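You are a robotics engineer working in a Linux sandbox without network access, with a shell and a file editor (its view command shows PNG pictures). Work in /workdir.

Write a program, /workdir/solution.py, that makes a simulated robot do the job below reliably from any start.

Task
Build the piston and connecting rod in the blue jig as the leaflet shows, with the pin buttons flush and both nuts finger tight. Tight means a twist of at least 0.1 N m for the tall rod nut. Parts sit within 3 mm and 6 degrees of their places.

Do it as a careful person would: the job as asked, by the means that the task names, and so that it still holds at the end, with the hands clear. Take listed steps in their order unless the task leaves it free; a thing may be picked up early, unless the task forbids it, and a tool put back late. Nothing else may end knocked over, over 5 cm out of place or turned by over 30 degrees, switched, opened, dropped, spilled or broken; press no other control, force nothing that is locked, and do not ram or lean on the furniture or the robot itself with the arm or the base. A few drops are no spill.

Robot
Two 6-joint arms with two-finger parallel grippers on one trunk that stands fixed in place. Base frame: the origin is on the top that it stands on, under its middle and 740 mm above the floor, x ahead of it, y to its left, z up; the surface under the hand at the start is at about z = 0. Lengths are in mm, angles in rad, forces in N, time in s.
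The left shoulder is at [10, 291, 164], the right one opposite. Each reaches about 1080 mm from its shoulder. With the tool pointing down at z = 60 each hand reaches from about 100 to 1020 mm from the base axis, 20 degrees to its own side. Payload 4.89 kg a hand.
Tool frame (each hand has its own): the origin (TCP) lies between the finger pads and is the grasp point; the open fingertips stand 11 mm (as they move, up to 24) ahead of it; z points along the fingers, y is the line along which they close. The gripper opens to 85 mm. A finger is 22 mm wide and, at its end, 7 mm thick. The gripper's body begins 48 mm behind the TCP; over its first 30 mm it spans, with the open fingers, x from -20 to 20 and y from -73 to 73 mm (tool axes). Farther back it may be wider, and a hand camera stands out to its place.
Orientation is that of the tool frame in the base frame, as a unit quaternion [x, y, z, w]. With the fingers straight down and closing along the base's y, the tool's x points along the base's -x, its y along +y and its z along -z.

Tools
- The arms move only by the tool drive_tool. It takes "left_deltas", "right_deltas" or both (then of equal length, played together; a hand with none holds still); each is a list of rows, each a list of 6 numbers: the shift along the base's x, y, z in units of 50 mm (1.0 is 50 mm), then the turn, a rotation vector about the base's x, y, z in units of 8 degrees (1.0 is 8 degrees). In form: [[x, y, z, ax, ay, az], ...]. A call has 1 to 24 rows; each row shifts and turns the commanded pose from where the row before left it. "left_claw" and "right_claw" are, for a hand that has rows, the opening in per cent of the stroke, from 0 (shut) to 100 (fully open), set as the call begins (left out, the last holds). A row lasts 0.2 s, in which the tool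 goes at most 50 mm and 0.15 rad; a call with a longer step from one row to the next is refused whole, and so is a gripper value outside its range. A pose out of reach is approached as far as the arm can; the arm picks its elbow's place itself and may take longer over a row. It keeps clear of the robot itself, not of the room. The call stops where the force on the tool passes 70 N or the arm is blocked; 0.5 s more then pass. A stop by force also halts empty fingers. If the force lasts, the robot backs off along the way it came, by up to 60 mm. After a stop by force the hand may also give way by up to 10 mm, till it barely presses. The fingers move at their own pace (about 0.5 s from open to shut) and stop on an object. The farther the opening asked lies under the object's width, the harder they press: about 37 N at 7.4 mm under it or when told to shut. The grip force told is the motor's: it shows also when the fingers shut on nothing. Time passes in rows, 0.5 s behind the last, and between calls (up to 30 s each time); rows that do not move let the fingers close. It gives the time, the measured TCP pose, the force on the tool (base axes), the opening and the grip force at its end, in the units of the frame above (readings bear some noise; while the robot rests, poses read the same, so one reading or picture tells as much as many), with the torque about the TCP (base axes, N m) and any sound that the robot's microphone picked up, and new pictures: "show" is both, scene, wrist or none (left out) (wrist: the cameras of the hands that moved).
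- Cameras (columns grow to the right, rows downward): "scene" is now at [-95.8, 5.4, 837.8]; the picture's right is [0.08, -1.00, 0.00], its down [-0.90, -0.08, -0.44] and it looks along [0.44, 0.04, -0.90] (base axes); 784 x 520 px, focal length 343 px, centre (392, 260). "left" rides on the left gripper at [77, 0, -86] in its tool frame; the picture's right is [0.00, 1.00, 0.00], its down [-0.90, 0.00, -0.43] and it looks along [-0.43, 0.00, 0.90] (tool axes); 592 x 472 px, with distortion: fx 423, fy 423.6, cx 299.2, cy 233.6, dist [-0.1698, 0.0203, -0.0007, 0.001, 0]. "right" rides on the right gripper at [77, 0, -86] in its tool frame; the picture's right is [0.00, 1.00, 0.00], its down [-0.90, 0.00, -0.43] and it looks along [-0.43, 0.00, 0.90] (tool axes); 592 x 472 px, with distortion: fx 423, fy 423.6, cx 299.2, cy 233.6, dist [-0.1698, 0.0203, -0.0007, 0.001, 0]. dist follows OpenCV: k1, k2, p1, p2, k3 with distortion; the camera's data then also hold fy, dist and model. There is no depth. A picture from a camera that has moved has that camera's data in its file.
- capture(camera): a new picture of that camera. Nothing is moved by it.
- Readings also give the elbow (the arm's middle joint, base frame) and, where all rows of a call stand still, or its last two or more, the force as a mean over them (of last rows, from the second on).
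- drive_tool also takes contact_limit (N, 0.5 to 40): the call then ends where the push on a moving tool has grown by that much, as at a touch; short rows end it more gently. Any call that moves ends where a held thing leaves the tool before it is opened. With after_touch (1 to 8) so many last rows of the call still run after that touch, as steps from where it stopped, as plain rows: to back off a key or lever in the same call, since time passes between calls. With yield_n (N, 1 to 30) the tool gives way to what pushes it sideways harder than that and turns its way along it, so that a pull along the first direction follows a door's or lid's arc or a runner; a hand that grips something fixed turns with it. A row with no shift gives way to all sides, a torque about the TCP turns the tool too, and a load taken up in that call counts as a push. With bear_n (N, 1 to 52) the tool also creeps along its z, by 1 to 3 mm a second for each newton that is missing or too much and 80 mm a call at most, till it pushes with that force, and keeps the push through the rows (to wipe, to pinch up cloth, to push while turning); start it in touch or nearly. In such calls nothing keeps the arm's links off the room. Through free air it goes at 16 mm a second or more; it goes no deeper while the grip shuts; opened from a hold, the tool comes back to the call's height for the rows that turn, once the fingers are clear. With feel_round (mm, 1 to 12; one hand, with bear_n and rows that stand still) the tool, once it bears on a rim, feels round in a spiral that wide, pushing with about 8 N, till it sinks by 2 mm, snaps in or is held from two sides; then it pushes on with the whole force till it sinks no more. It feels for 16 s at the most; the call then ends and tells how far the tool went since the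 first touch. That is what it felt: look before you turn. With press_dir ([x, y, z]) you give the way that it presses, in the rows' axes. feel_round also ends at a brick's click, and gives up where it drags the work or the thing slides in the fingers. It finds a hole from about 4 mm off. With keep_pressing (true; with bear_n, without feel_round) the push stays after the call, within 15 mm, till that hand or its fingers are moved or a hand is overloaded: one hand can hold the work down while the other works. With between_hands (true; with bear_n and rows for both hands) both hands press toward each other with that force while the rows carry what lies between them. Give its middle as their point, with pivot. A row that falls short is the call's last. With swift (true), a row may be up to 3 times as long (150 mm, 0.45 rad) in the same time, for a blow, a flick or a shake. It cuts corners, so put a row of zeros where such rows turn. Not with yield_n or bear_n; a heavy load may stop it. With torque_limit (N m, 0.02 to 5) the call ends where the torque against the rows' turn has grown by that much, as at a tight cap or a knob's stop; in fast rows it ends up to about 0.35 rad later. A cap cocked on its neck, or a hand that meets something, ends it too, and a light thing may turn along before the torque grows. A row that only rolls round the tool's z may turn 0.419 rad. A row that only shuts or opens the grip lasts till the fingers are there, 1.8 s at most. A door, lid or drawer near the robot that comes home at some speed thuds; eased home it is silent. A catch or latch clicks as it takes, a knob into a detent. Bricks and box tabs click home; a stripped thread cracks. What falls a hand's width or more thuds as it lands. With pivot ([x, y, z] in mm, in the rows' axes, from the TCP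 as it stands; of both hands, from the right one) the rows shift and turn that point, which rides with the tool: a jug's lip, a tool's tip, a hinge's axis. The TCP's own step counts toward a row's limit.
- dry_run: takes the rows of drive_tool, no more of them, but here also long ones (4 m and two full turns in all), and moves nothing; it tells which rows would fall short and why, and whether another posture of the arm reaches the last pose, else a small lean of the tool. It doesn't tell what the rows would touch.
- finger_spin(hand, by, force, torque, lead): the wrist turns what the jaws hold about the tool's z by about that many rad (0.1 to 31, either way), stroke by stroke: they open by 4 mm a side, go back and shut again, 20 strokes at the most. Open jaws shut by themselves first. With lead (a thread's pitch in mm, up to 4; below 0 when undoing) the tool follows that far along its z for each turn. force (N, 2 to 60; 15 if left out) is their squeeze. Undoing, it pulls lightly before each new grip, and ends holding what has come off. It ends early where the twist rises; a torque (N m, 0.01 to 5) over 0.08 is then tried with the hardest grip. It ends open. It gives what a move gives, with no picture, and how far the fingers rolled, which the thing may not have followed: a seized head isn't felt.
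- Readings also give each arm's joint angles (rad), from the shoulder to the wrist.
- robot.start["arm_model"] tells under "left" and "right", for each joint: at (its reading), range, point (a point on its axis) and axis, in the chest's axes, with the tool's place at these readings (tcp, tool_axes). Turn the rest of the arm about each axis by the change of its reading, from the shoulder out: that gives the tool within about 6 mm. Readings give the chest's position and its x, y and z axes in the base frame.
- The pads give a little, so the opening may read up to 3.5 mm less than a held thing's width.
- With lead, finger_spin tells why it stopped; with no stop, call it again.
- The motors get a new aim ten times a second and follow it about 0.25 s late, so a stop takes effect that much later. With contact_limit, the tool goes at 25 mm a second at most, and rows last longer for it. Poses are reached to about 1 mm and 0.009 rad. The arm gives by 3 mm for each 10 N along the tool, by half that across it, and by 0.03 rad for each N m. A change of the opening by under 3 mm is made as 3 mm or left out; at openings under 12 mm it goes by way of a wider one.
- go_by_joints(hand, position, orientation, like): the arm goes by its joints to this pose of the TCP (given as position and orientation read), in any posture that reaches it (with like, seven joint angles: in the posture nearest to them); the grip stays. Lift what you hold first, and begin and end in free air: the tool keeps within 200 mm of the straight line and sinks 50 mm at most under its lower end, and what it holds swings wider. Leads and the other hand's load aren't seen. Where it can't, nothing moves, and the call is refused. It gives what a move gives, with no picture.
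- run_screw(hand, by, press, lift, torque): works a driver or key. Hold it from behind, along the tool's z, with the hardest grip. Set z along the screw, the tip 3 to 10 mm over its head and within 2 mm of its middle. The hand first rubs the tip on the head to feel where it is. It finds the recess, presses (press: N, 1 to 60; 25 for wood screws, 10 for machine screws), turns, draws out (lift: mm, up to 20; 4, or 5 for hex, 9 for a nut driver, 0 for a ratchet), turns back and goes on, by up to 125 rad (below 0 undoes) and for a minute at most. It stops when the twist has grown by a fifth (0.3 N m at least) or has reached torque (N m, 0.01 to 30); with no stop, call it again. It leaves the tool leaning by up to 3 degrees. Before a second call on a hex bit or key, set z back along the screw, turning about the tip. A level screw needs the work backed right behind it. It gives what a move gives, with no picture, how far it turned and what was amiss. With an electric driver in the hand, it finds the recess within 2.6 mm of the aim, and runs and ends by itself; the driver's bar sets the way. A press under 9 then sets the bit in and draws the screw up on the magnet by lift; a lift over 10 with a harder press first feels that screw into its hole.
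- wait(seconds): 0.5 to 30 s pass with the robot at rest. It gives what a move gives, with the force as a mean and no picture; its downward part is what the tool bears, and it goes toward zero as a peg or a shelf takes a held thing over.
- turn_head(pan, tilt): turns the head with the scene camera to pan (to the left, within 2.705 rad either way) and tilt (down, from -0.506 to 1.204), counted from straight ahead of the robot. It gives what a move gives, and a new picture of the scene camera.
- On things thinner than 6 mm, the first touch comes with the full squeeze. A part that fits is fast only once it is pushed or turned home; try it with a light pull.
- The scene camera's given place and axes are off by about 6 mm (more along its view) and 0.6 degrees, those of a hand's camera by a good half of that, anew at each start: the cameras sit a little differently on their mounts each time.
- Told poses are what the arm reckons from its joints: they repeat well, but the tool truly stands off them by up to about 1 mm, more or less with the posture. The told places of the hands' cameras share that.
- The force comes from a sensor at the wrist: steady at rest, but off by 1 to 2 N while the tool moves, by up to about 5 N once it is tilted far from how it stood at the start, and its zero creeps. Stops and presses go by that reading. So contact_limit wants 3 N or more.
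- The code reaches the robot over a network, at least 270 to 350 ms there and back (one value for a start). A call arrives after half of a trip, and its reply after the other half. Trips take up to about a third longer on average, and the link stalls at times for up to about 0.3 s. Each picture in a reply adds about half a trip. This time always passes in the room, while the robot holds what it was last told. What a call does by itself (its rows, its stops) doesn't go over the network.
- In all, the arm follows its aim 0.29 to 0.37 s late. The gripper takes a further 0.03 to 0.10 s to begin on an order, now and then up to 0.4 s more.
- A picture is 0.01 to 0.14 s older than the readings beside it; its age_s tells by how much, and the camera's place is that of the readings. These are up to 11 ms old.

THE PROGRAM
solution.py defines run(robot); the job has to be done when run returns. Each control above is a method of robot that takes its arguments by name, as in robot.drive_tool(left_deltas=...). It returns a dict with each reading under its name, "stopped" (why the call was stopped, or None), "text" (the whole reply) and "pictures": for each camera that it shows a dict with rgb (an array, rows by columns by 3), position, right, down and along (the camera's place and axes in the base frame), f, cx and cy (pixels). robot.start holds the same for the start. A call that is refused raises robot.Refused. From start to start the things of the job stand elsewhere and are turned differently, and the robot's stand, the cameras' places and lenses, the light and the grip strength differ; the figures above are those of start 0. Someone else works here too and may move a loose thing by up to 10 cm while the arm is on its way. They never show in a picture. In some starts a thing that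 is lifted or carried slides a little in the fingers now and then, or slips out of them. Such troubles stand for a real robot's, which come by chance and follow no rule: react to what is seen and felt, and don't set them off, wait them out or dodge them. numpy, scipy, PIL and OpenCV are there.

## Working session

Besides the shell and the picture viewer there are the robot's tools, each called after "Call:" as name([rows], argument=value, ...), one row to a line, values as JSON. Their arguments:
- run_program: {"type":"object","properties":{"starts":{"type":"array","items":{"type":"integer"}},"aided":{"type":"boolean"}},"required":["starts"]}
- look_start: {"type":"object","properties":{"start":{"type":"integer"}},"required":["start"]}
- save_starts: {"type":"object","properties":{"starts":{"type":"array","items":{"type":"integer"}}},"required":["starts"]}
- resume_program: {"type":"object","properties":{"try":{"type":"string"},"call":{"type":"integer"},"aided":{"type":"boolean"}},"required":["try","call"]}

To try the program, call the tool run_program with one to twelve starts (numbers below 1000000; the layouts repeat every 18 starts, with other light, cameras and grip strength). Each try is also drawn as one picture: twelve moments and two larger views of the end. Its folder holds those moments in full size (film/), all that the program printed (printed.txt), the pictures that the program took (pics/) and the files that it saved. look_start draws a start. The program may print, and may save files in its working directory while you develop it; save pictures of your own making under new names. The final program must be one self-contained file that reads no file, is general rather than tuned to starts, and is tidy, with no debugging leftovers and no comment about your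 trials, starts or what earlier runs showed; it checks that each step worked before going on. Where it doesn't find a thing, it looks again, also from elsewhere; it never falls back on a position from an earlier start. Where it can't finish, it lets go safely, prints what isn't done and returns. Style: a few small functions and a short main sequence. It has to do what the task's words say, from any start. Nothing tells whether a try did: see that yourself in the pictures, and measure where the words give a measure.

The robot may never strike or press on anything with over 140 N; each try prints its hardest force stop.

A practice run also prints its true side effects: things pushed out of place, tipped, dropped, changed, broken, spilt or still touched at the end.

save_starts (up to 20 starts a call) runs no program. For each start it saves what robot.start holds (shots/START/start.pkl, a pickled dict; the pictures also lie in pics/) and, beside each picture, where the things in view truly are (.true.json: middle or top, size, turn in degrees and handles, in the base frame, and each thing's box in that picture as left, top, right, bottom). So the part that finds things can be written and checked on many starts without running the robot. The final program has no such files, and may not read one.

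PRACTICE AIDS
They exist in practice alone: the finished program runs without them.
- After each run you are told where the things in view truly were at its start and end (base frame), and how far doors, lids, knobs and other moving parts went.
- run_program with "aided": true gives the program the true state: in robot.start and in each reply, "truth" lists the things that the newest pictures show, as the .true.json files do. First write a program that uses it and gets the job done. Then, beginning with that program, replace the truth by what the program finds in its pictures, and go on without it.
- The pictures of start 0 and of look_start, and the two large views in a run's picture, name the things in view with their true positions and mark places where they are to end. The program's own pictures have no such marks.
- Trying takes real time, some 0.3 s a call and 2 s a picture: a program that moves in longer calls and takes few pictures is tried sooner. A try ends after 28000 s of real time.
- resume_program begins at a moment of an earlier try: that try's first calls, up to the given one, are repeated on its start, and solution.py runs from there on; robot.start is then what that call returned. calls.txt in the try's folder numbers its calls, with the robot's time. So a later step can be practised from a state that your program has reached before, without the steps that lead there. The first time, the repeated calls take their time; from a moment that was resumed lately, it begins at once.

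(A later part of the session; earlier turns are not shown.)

View /workdir/work/m.png

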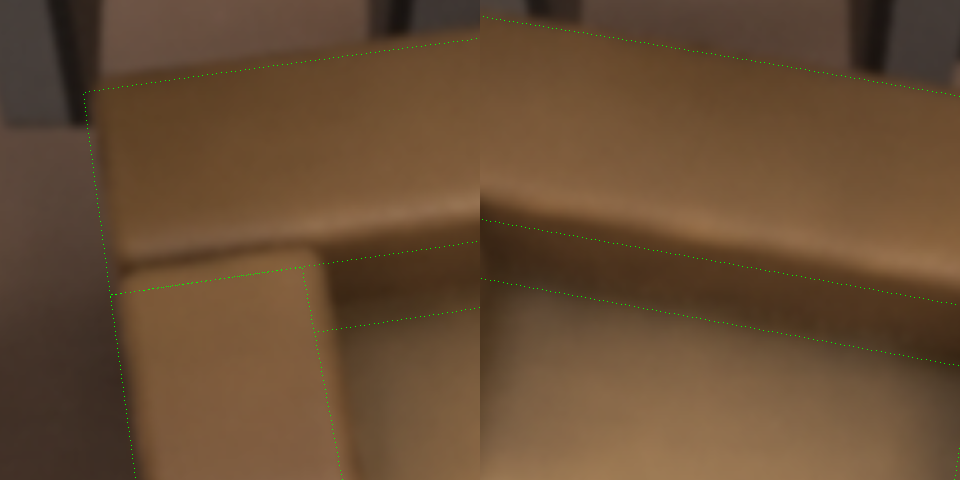

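```bash
cd /workdir; wc -l src/*.py; cat src/build.sh; cat work/sub.py
```

```text
  174 src/10_geometry.py
  127 src/20_models.py
  177 src/25_robot.py
  150 src/30_vision.py
  229 src/35_search.py
  239 src/40_arms.py
  109 src/50_find.py
  152 src/60_plan.py
  411 src/70_job.py
   58 src/90_main.py
   69 src/dev.py
 1895 total
#!/bin/sh
# usage: build.sh dev [state.pkl to resume from] | final
cd /workdir/src
if [ "$1" = final ]; then cat [1-9]*.py | grep -v '# dev$' > ../solution.py
else cat [1-9]*.py dev.py > ../solution.py
  [ -n "$2" ] && python3 -c "print('RESUME =', repr(open('/workdir/$2','rb').read()))" >> ../solution.py
fi
cd ..; python3 -c "import solution" && wc -l solution.py
def sub(path, a, b, n=1):
    path='/workdir/src/'+path if not path.startswith(('/','work')) else path
    s=open(path).read(); assert s.count(a)>=1, (path,a); assert n==0 or s.count(a)==n,(path,a,s.count(a)); open(path,'w').write(s.replace(a,b))
```

```bash
cd /workdir; cat src/10_geometry.py src/20_models.py src/25_robot.py
```

```text
"""Builds the piston and connecting rod in the blue jig, in the leaflet's order.

Lengths are in mm and angles in degrees; a pose is a 4 x 4 matrix. In the frames of the jig and of
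the parts, x runs from tower to tower, y along the white line and z up.
"""
import heapq
from collections import namedtuple
from contextlib import suppress
from functools import cache, cached_property
from itertools import chain, islice, product

import cv2
import numpy as np
from numpy.linalg import inv, norm
from scipy.spatial import Delaunay, KDTree
from scipy.spatial.distance import cdist
from scipy.spatial.transform import Rotation


class Setback(Exception):
    """Something went wrong that another attempt may put right."""


class Unfinished(Exception):
    """The job cannot go on."""


# ---------------------------------------------------------------- poses

def frame(position=(0, 0, 0), axes=np.eye(3)):
    pose = np.eye(4)
    pose[:3, :3], pose[:3, 3] = axes, position
    return pose


def shift(x=0, y=0, z=0):
    return frame((x, y, z))


def twist(v):
    """The pose for a shift v[:3] and a rotation vector v[3:]."""
    return frame(v[:3], cv2.Rodrigues(np.radians(np.asarray(v[3:], float)))[0])


def turn(axis, angle):
    return twist(np.eye(6)[3 + "xyz".index(axis)] * angle)


def step_between(a, b):
    """The shift and the rotation vector, along the base's axes, that lead from pose a to pose b."""
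    return np.r_[b[:3, 3] - a[:3, 3], np.degrees(Rotation.from_matrix(b[:3, :3] @ a[:3, :3].T).as_rotvec())]


def stepped(pose, step):
    return frame(pose[:3, 3] + step[:3], twist(step)[:3, :3] @ pose[:3, :3])


def apart(a, b):
    """The distance and the angle between two poses."""
    step = step_between(a, b)
    return norm(step[:3]), norm(step[3:])


def line(a, b, pace=45):
    """The poses on the straight way from a to b, each a row of the drive tool from the last."""
    step = step_between(a, b)
    count = int(max(1, np.ceil(norm(step[:3]) / pace), np.ceil(norm(step[3:]) / 8.2)))
    return [stepped(a, step * k / count) for k in range(1, count + 1)]


def raised(pose, height):
    return shift(z=max(height - pose[2, 3], 0)) @ pose


def apply(pose, points):
    return np.asarray(points, float) @ pose[:3, :3].T + pose[:3, 3]


def unit(v):
    return v / (norm(v, axis=-1, keepdims=True) + 1e-12)


def heading(v):
    return np.degrees(np.arctan2(v[1], v[0]))


def wrap(angle, period=360):
    return (angle + period / 2) % period - period / 2


# ---------------------------------------------------------------- shapes

class Shape:
    """A solid, as edges (two ends, the normals of the two faces) and as triangles that hide things."""

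    def __init__(self, edges=(), sharp=(), triangles=()):
        self.edges = np.asarray(edges, float).reshape(-1, 4, 3)
        self.sharp = np.asarray(sharp, bool)
        self.triangles = np.asarray(triangles, float).reshape(-1, 3, 3)

    def __add__(self, other):
        return Shape(np.r_[self.edges, other.edges], np.r_[self.sharp, other.sharp],
                     np.r_[self.triangles, other.triangles])

    def at(self, pose):
        edges = self.edges @ pose[:3, :3].T
        edges[:, :2] += pose[:3, 3]
        return Shape(edges, self.sharp, apply(pose, self.triangles))

    def twice(self):
        return self + self.at(turn("z", 180))

    def cloud(self, gap):
        """Points about `gap` apart all over the skin."""
        a, b, c = self.triangles.transpose(1, 0, 2)
        corners = np.repeat(self.triangles, 1 + (2 * norm(np.cross(b - a, c - a), axis=1) / gap ** 2).astype(int), 0)
        points = np.einsum("ij,ijk->ik", np.random.default_rng(0).dirichlet([0.6] * 3, len(corners)), corners)
        return points[np.unique(np.round(points / gap) @ (1e8, 1e4, 1), return_index=True)[1]]


def loft(rings, ends=True):
    """The skin over closed outlines that run anticlockwise as seen from the last of them."""
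    a = np.asarray(rings, float)
    b = np.roll(a, -1, 1)
    side = unit(np.cross(b[1:] - a[:-1], a[1:] - b[:-1]))
    axis = unit(np.cross(a - a.mean(1, keepdims=True), b - a).sum((0, 1)))
    end = np.broadcast_to(axis, a[:1].shape)
    face = np.r_[-end, side, end]
    edges = np.r_[np.stack([a, b, face[:-1], face[1:]], 2).reshape(-1, 4, 3),
                  np.stack([a[:-1], a[1:], side, np.roll(side, 1, 1)], 2).reshape(-1, 4, 3)]
    triangles = [np.stack([a[:-1], b[:-1], b[1:]], 2), np.stack([a[:-1], b[1:], a[1:]], 2)]
    for ring in (a[0], a[-1]) if ends else ():
        flat = (ring @ np.linalg.svd(axis[None])[2][1:].T).astype(np.float32)
        triangles += [ring[t] for t in Delaunay(flat, qhull_options="QJ").simplices
                      if cv2.pointPolygonTest(flat, flat[t].mean(0).tolist(), False) > 0]
    sharp = (edges[:, 2] * edges[:, 3]).sum(1) < np.cos(np.radians(35))
    return Shape(edges, sharp, np.concatenate([t.reshape(-1, 3, 3) for t in triangles]))


def box(x0, x1, y0, y1, z0, z1):
    return loft([[(x0, y0, z), (x1, y0, z), (x1, y1, z), (x0, y1, z)] for z in (z0, z1)])


def arc(radius, start, end, count):
    return [(radius * np.cos(a), radius * np.sin(a)) for a in np.radians(np.linspace(start, end, count))]


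def lathe(profile, sides=24, ends=True):
    """A (radius, z) profile turned about z."""
    return loft([[(x, y, z) for x, y in arc(r, 0, 360, sides + 1)[:-1]] for r, z in profile], ends)


def slab(outline, y0, y1):
    """An anticlockwise (x, z) outline drawn out along y."""
    return loft([[(x, y, z) for x, z in outline] for y in (y1, y0)])


def bar(a, b, radius):
    """A round bar from a to b with its ends drawn out."""
    along = np.linalg.svd((b - a)[None])[2][::-1].T
    length = (b - a) @ along[:, 2]
    ends = sorted([-0.7 * radius * np.sign(length), length + 0.7 * radius * np.sign(length)])
    return lathe([(radius, z) for z in ends], 8).at(frame(a, along))


def stroke(points, normals):
    """A line on a face: a painted mark or a hole's rim."""
    points = np.asarray(points, float)
    normals = np.broadcast_to(normals, points.shape)[:-1]
    return Shape(np.stack([points[:-1], points[1:], normals, normals], 1), np.ones(len(normals)))


def rim(radius, z, facing=1):
    return stroke([(x, y, z) for x, y in arc(radius, 0, 360, 21)], (0, 0, facing))


# ---------------------------------------------------------------- the things of the job

ALONG_Y = turn("x", -90)
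PISTON_RADIUS, PIN_HALF, STUD_X, STUD_TOP, CAP_SEAT = 28.0, 21.2, 28.6, 33.2, 19.8
JIG_FLOOR, PIN_LEVEL, SPLIT_LEVEL = 36.0, 62.9, 151.0


def jig_shape():
    cheek = [(10.5, 131), (16.9, 131), (16.9, 142.8), (12.5, 142.8), (10.5, 138.2)]
    half = (slab([(35.6, 10), (50, 10), (50, 131), (31.1, 131), (31.1, 120.1), (35.6, 120.1)], -16.9, 16.9)
            + slab([(37.6, 131), (50, 131), (50, 142.8), (39.7, 142.8), (37.6, 138.2)], -10.5, 10.5)
            + slab(cheek, 31.1, 50).at(turn("z", -90)) + slab(cheek, -50, -31.1).at(turn("z", 90)))
    for side in (-1, 1):
        half += lathe([(5.8, 10), (5.8, 13.8)], 6).at(shift(55.4, side * 51.3))
        half += stroke([(side * 1.2, 35.2, 10.05), (side * 1.2, 61, 10.05)], (0, 0, 1))
    return (half.twice() + box(-65.6, 65.6, -61.8, 61.8, 0, 10) + box(-35.1, 35.1, -35.1, 35.1, 10, JIG_FLOOR)
            + lathe([(33.9, JIG_FLOOR), (33.9, 41.9), (30, 41.9), (30, JIG_FLOOR)], 40, False))


def piston_shape():
    x, z = np.array(arc(8.2, 0, 360, 25)).T
    y = np.sqrt(PISTON_RADIUS ** 2 - x * x)
    boss = lathe([(7.5, 10.6), (12, 10.6), (12, 24.6)], 20, False).at(shift(z=26.9) @ ALONG_Y)
    bore = stroke(np.c_[x, y + 0.05, z + 26.9], unit(np.c_[x, y, 0 * x]))
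    wall = lathe([(PISTON_RADIUS, 0), (PISTON_RADIUS, 48), (24.6, 48), (24.6, 8)], 40, False)
    return wall + (boss + bore).twice() + Shape(triangles=lathe([(27, 0), (27, 8)], 12).triangles)


def rod_shape():
    big_end = slab([(-37, 0), (-37, -19.8)] + arc(24.5, 234, 306, 7) + [(37, -19.8), (37, 0)]
                   + arc(19.2, 360, 180, 15), -10, 10)
    shank = slab([(-11.8, -22), (-7, -79), (7, -79), (11.8, -22)], -5.5, 5.5)
    eye = lathe([(8, -9.2), (12.1, -9.2), (12.1, 9.2), (8, 9.2)], 20, False).at(shift(z=-88) @ ALONG_Y)
    stud = lathe([(3.85, 0), (3.85, STUD_TOP - 1.5), (2.75, STUD_TOP)], 14).at(shift(STUD_X))
    return big_end + shank + eye + stud.twice()


def pin_shape():
    profile = [(4.2, -PIN_HALF), (6.4, -PIN_HALF), (7.05, 1.4 - PIN_HALF)]
    return lathe(profile + [(r, -z) for r, z in profile[::-1]], 24, False).at(ALONG_Y) + Shape(
        triangles=lathe([(6, 2 - PIN_HALF), (6, PIN_HALF - 2)], 8).at(ALONG_Y).triangles)


def shell_shape():
    def band(inner, outer, y0, y1):
        return slab(arc(outer, 180, 360, 15) + arc(inner, 360, 180, 15), y0, y1)
    return band(16.9, 19, -11.1, 11.1) + band(16.9, 23.5, 11.1, 12.6).twice()


def cap_shape():
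    half = [(36.7, 0), (36.7, CAP_SEAT)] + arc(24.8, 53, 69, 3) + [(8.9, 34.8)]
    holes = (rim(4.4, CAP_SEAT + 0.05) + rim(4.4, -0.05, -1)).at(shift(STUD_X)).twice()
    return slab(half + [(-x, z) for x, z in half[::-1]] + arc(19, 180, 0, 15), -9.8, 9.8) + holes


def nut_shape():
    hexagon = lathe([(7.55, 2), (7.55, 15.4)], 6)
    return lathe([(8.3, 0), (8.3, 1.5), (6.5, 2.3)], 20) + hexagon + rim(4.1, 15.45) + rim(4.1, -0.05, -1)


def rack_shape():
    post = (box(27.3, 47.9, -19.7, 19.7, 9.8, 95) + box(38, 47.9, -19.7, 19.7, 95, 102)
            + box(27.3, 38, 11.7, 19.7, 95, 102) + box(27.3, 38, -19.7, -11.7, 95, 102))
    return box(-52, 52, -34, 34, 0, 9.8) + post.twice()


def vee_block(x, y, half, top, mouth, thick):
    outline = [(-half, 12), (half, 12), (half, top), (mouth, top), (0, top - mouth), (-mouth, top), (-half, top)]
    return slab(outline, -thick / 2, thick / 2).at(shift(x, y))


def button_post(x, y):
    return box(x - 9, x + 9, y - 6, y + 6, 12, 47)


SHAPES = {
    "jig": jig_shape(),
    "rack": rack_shape(),
    "pin board": box(-55, 55, -48, 48, 0, 12) + vee_block(28, 0, 17, 37.4, 9, 12) + button_post(-30, 12.2),
    "bearing board": (box(-85, 85, -95, 95, 0, 12) + vee_block(45, 55, 26.8, 39.3, 18.7, 14)
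                      + vee_block(45, -5, 29, 38.7, 21, 14) + button_post(-55, 72.4)),
    "stand": lathe([(50, 0), (50, 48), (36, 50), (36, 92)]) + box(-130, 74, -27, 27, 92, 108),
    "leaflet": slab([(-96, 4), (80, 4), (60, 269), (56, 269)], -210, 210),
    "piston": piston_shape(),
    "rod": rod_shape(),
    "pin": pin_shape(),
    "button": lathe([(7, 0), (7, 4.7), (4.2, 4.7), (3.4, 16.4)], 20).at(ALONG_Y),
    "shell": shell_shape(),
    "gauge": lathe([(16.7, -13), (16.7, 13)], 32).at(ALONG_Y),
    "cap": cap_shape(),
    "nut": nut_shape(),
}

# Where the holders keep their parts.
KEPT = {
    "rod": ("rack", shift(z=114.5)),
    "pin": ("pin board", shift(28, 0, 38.3)),
    "first button": ("pin board", shift(-30, 0.2, 37.6) @ turn("x", 4)),
    "second button": ("bearing board", shift(-55, 60.4, 37.6) @ turn("x", 4)),
    "lower shell": ("bearing board", shift(45, -5, 44.3)),
    "gauge": ("bearing board", shift(45, 55, 44.3)),
    "upper shell": ("bearing board", shift(45, -60, 12) @ turn("y", 180)),
}


def kind_of(name):
    return name if name in SHAPES else name.split()[-1]


def shape_of(name):
    return SHAPES[kind_of(name)]


@cache
def skin(kind, fine):
    """Balls (x, y, z, radius) that cover a thing: mere points if fine, else few and with some slack."""
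    size = norm(np.ptp(SHAPES[kind].triangles, axis=(0, 1)))
    gap = max(1.2, size / 150) if fine else max(7, size / 25)
    points = SHAPES[kind].cloud(gap)
    return np.c_[points, np.full(len(points), 0 if fine else 0.6 * gap)]


def skin_at(name, pose, fine=False):
    balls = skin(kind_of(name), fine)
    return np.c_[apply(pose, balls[:, :3]), balls[:, 3]]


# ---------------------------------------------------------------- the robot's shape

SIDES = {"left": 1, "right": -1}
ARM_BASE = np.array([60.0, 420.0, 164.0])
UPPER_ARM, FOREARM, SIDE_STEP, WRIST_LINK, HAND_LENGTH, WIDE_OPEN = 425, 392, 134, 100, 242, 85
DOWN = turn("y", 180)
CAMERA = frame((77, 0, -86), np.array([[0, 1, 0], [-0.9019, 0, -0.432], [-0.432, 0, 0.9019]]).T)
MAST = (np.array([11.0, 0, 107]), np.array([-170.0, 0, 830]), 20)
HUGE = 1e8
TABLE = np.array([[0, 0, -HUGE, HUGE]])


def tip_reach(opening):
    """How far the fingertips stand ahead of the TCP."""
    return np.sqrt(57.5 ** 2 - (opening / 2 - 5.5) ** 2) - 33


def hand_boxes(opening):
    """Half of the hand, as x, y and z ranges in the tool's frame: pad, its back, knuckle, palm, links, camera."""
    y, tip = opening / 2, tip_reach(opening)
    return np.array([(-11, 11, y, y + 7.5, tip - 37.5, tip), (-7.5, 7.5, y + 7.5, y + 13.5, tip - 45, tip - 6),
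                     (-19, 19, y + 2, y + 33, tip - 60, tip - 40), (-20, 20, 0, 41, -80, -48),
                     (-15, 15, 41, max(62, y + 31), -78, -48), (-55, 101, 0, 16, -120, -84)])


def finger_shape(opening):
    """What the hand's own camera sees of it."""
    y, tip = opening / 2, tip_reach(opening)
    link = loft([[(x, b + d, z) for x, d in ((-20, 0), (20, 0), (20, 24), (-20, 24))]
                 for b, z in ((3, -80), (y + 1, tip - 40))])
    return (box(*hand_boxes(opening)[0]) + box(-8, 8, y + 7.5, y + 14.5, tip - 40, tip - 5)
            + box(-19, 19, y + 2, y + 35, tip - 60, tip - 36) + link).twice()


def mirrored(pose, side):
    mirror = np.diag([1, SIDES[side], 1, 1])
    return mirror @ pose @ mirror


def posture_of(side, pose):
    """The arm's swing, the wrist's reach and height from the shoulder, and the hand's pitch, lean and roll."""
    pose = mirrored(pose, side)
    x, z = pose[:3, 0], pose[:3, 2]
    wrist = pose[:3, 3] - HAND_LENGTH * z - ARM_BASE
    swing = np.arctan2(wrist[1], wrist[0]) + np.arcsin(min(SIDE_STEP / norm(wrist[:2]), 1))
    ahead, outward = np.array([[np.cos(swing), np.sin(swing), 0], [-np.sin(swing), np.cos(swing), 0]])
    link = unit(np.cross(z, outward))
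    wrist -= WRIST_LINK * link
    hand = np.arctan2(-link[2], link @ ahead), np.arcsin(z @ outward), np.arctan2(np.cross(link, x) @ z, -link @ x)
    return np.r_[np.degrees(swing), wrist @ ahead, wrist[2], np.degrees(hand)]


def pose_of(side, posture):
    swing, reach, height, pitch, lean, roll = posture
    wrist = frame(ARM_BASE) @ turn("z", swing) @ shift(reach, -SIDE_STEP, height) @ turn("y", pitch)
    hand = shift(WRIST_LINK) @ turn("x", lean) @ turn("z", roll) @ DOWN @ shift(z=HAND_LENGTH)
    return mirrored(wrist @ hand, side)


def within_range(posture):
    _, reach, height, _, _, roll = posture
    return abs(roll) < 171 and reach > 0 and 157 < np.hypot(reach, height) < 795


def links(side, pose):
    """The arm as bars (two ends, radius): base, shoulder, upper arm, elbow, forearm, wrist, hand."""
    swing, reach, height = posture_of(side, pose)[:3]
    span = np.hypot(reach, height)
    rise = np.arctan2(height, reach) + np.arccos(
        np.clip((UPPER_ARM ** 2 + span ** 2 - FOREARM ** 2) / (2 * UPPER_ARM * span), -1, 1))
    x, z = UPPER_ARM * np.cos(rise), UPPER_ARM * np.sin(rise)
    joints = [(0, 0, -164), (0, 0, 0), (0, -138, 0), (x, -138, z), (x, -7, z), (reach, -7, height),
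              (reach, -SIDE_STEP, height)]
    joints = np.r_[apply(frame(ARM_BASE) @ turn("z", swing), joints) * (1, SIDES[side], 1),
                   apply(pose, [(0, 0, -HAND_LENGTH), (0, 0, -115)])]
    hand = apply(pose, [(0, -48, -52), (0, 48, -52), (-30, 0, -100), (82, 0, -100), (0, 0, -52), (0, 0, 5)])
    return list(zip(joints, joints[1:], (75, 64, 55, 60, 45, 42, 42, 40))) + list(zip(hand[::2], hand[1::2], [24] * 3))


def balls_along(bars):
    return np.concatenate([np.linspace(np.r_[a, radius], np.r_[b, radius], 2 + int(norm(b - a) / radius))
                           for a, b, radius in bars])


def box_gaps(boxes, pose, balls):
    """The least distance from each box of a hand at `pose`, or from its mirror image, to the balls."""
    points = (balls[:, :3] - pose[:3, 3]) @ pose[:3, :3]
    points[:, 1] = abs(points[:, 1])
    out = np.maximum(boxes[:, None, 0::2] - points, points - boxes[:, None, 1::2])
    return (norm(np.maximum(out, 0), axis=2) + np.minimum(out.max(2), 0) - balls[:, 3]).min(1, initial=99)


def ball_gap(some, others):
    return (cdist(some[:, :3], others[:, :3]) - some[:, 3:] - others[:, 3]).min(initial=99)


def swing_limits(side, pose, things):
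    """How far an arm can swing before its shoulder's housing meets something tall, or might."""
    swing = posture_of(side, pose)[0]
    if "rack" not in things:
        return -165, max(swing, -5) + 1
    balls = np.concatenate([skin_at(*thing) for thing in things.items()])
    tall = balls[balls[:, 2] > 105, :2] * (1, SIDES[side]) - ARM_BASE[:2]
    met = heading(tall[norm(tall, axis=1) < 222].T) + 90
    return min(met[met < swing].max(initial=-185) + 20, swing - 1), max(met[met >= swing].min(initial=185) - 20, swing + 1)


class Room:
    """What one arm has to keep clear of: the things, the wall behind the leaflet, the mast and the other arm."""

    def __init__(self, side, things, swings, other_links):
        self.side, self.things, self.swings, self.known = side, {"stand": np.eye(4), **things}, swings, {}
        leaflet = things["leaflet"][0, 3]
        wall = (leaflet + np.sign(leaflet) * (120 + HUGE), 0, 0, HUGE)
        self.bounds = np.r_[[wall], balls_along([MAST] + other_links)]
        self.rough = np.concatenate([TABLE] + [skin_at(*thing) for thing in self.things.items()])

    @cached_property
    def fine(self):
        points = [skin_at(*thing, True)[:, :3] for thing in self.things.items()]
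        return KDTree(np.concatenate([np.zeros((0, 3))] + points), balanced_tree=False)

    def clearance(self, pose, opening, load=None):
        """How near the hand and its load come to the things; -99 where the arm cannot stand so."""
        posture = posture_of(self.side, pose)
        if not (within_range(posture) and self.swings[0] < posture[0] < self.swings[1]):
            return -99
        boxes = hand_boxes(opening) if load is None else np.r_[hand_boxes(opening), [load]]
        bars = links(self.side, pose)
        arm = balls_along(bars[2:8])[3:]
        if min(*box_gaps(boxes, pose, np.r_[self.bounds, balls_along(bars[:3])]), ball_gap(arm, self.bounds)) < 12:
            return -99
        near = self.rough[norm(self.rough[:, :3] - pose[:3, 3], axis=1) - self.rough[:, 3] < 220]
        gaps = np.r_[box_gaps(boxes, pose, near), ball_gap(arm, self.rough[::3]) + 3]
        for index in np.flatnonzero(gaps[:-1] < 4) if gaps.min() > -9 else ():
            gaps[index] = min(self.fine_gap(boxes[index], pose), 8)
        return gaps.min()

    def fine_gap(self, box, pose):
        middles = apply(pose, box.reshape(3, 2).mean(1) * [(1, 1, 1), (1, -1, 1)])
        near = self.fine.query_ball_point(middles, norm(box[1::2] - box[::2]) / 2 + 6)
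        points = self.fine.data[np.concatenate(near).astype(int)]
        return box_gaps(box[None], pose, np.r_[TABLE, np.c_[points, np.zeros(len(points))]])[0]

    def crowding(self, poses, opening, least=0.3):
        """The cost of a tight fit at these poses: infinite where less than `least` is left."""
        cost = 0
        for pose in poses:
            key = np.round(pose * 50).astype(int).tobytes(), opening
                self.known[key] = self.clearance(pose, opening)
            if self.known[key] < least:
                return np.inf
            cost = max(cost, 60 / (1 + max(self.known[key], 0)))
        return cost

    def route(self, start, goal, opening, load):
        """The lowest clear way up, across and down to the goal, or None."""
        roll = posture_of(self.side, start)[5]
        start = start @ turn("z", SIDES[self.side] * (roll - np.clip(roll, -170, 170)))
        for height in np.arange(max(min(start[2, 3], goal[2, 3]), 110), 600, 30):
            top = raised(goal, height)
            way = [raised(start, height)] + across_to(self.side, raised(start, height), top)
            if all(self.clearance(pose, opening, load) > 22 for pose in way[len(way) // 2::-1] + way[len(way) // 2:]):
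                clear = all(self.clearance(pose, opening) > 0 for pose in line(top, goal, 30))
                return way + [top, goal] if clear else None
        return None


def across_to(side, start, goal):
    """The poses on the way from posture to posture, which leads round the base and unwinds the wrist."""
    a, b = posture_of(side, start), posture_of(side, goal)
    poses = [pose_of(side, posture) for posture in np.linspace(a, b, 9)]
    count = max(max(apart(p, q) / np.array([44, 8])) for p, q in zip(poses, poses[1:]))
    return [pose_of(side, posture) for posture in np.linspace(a, b, 2 + int(8 * count))[1:]]
```

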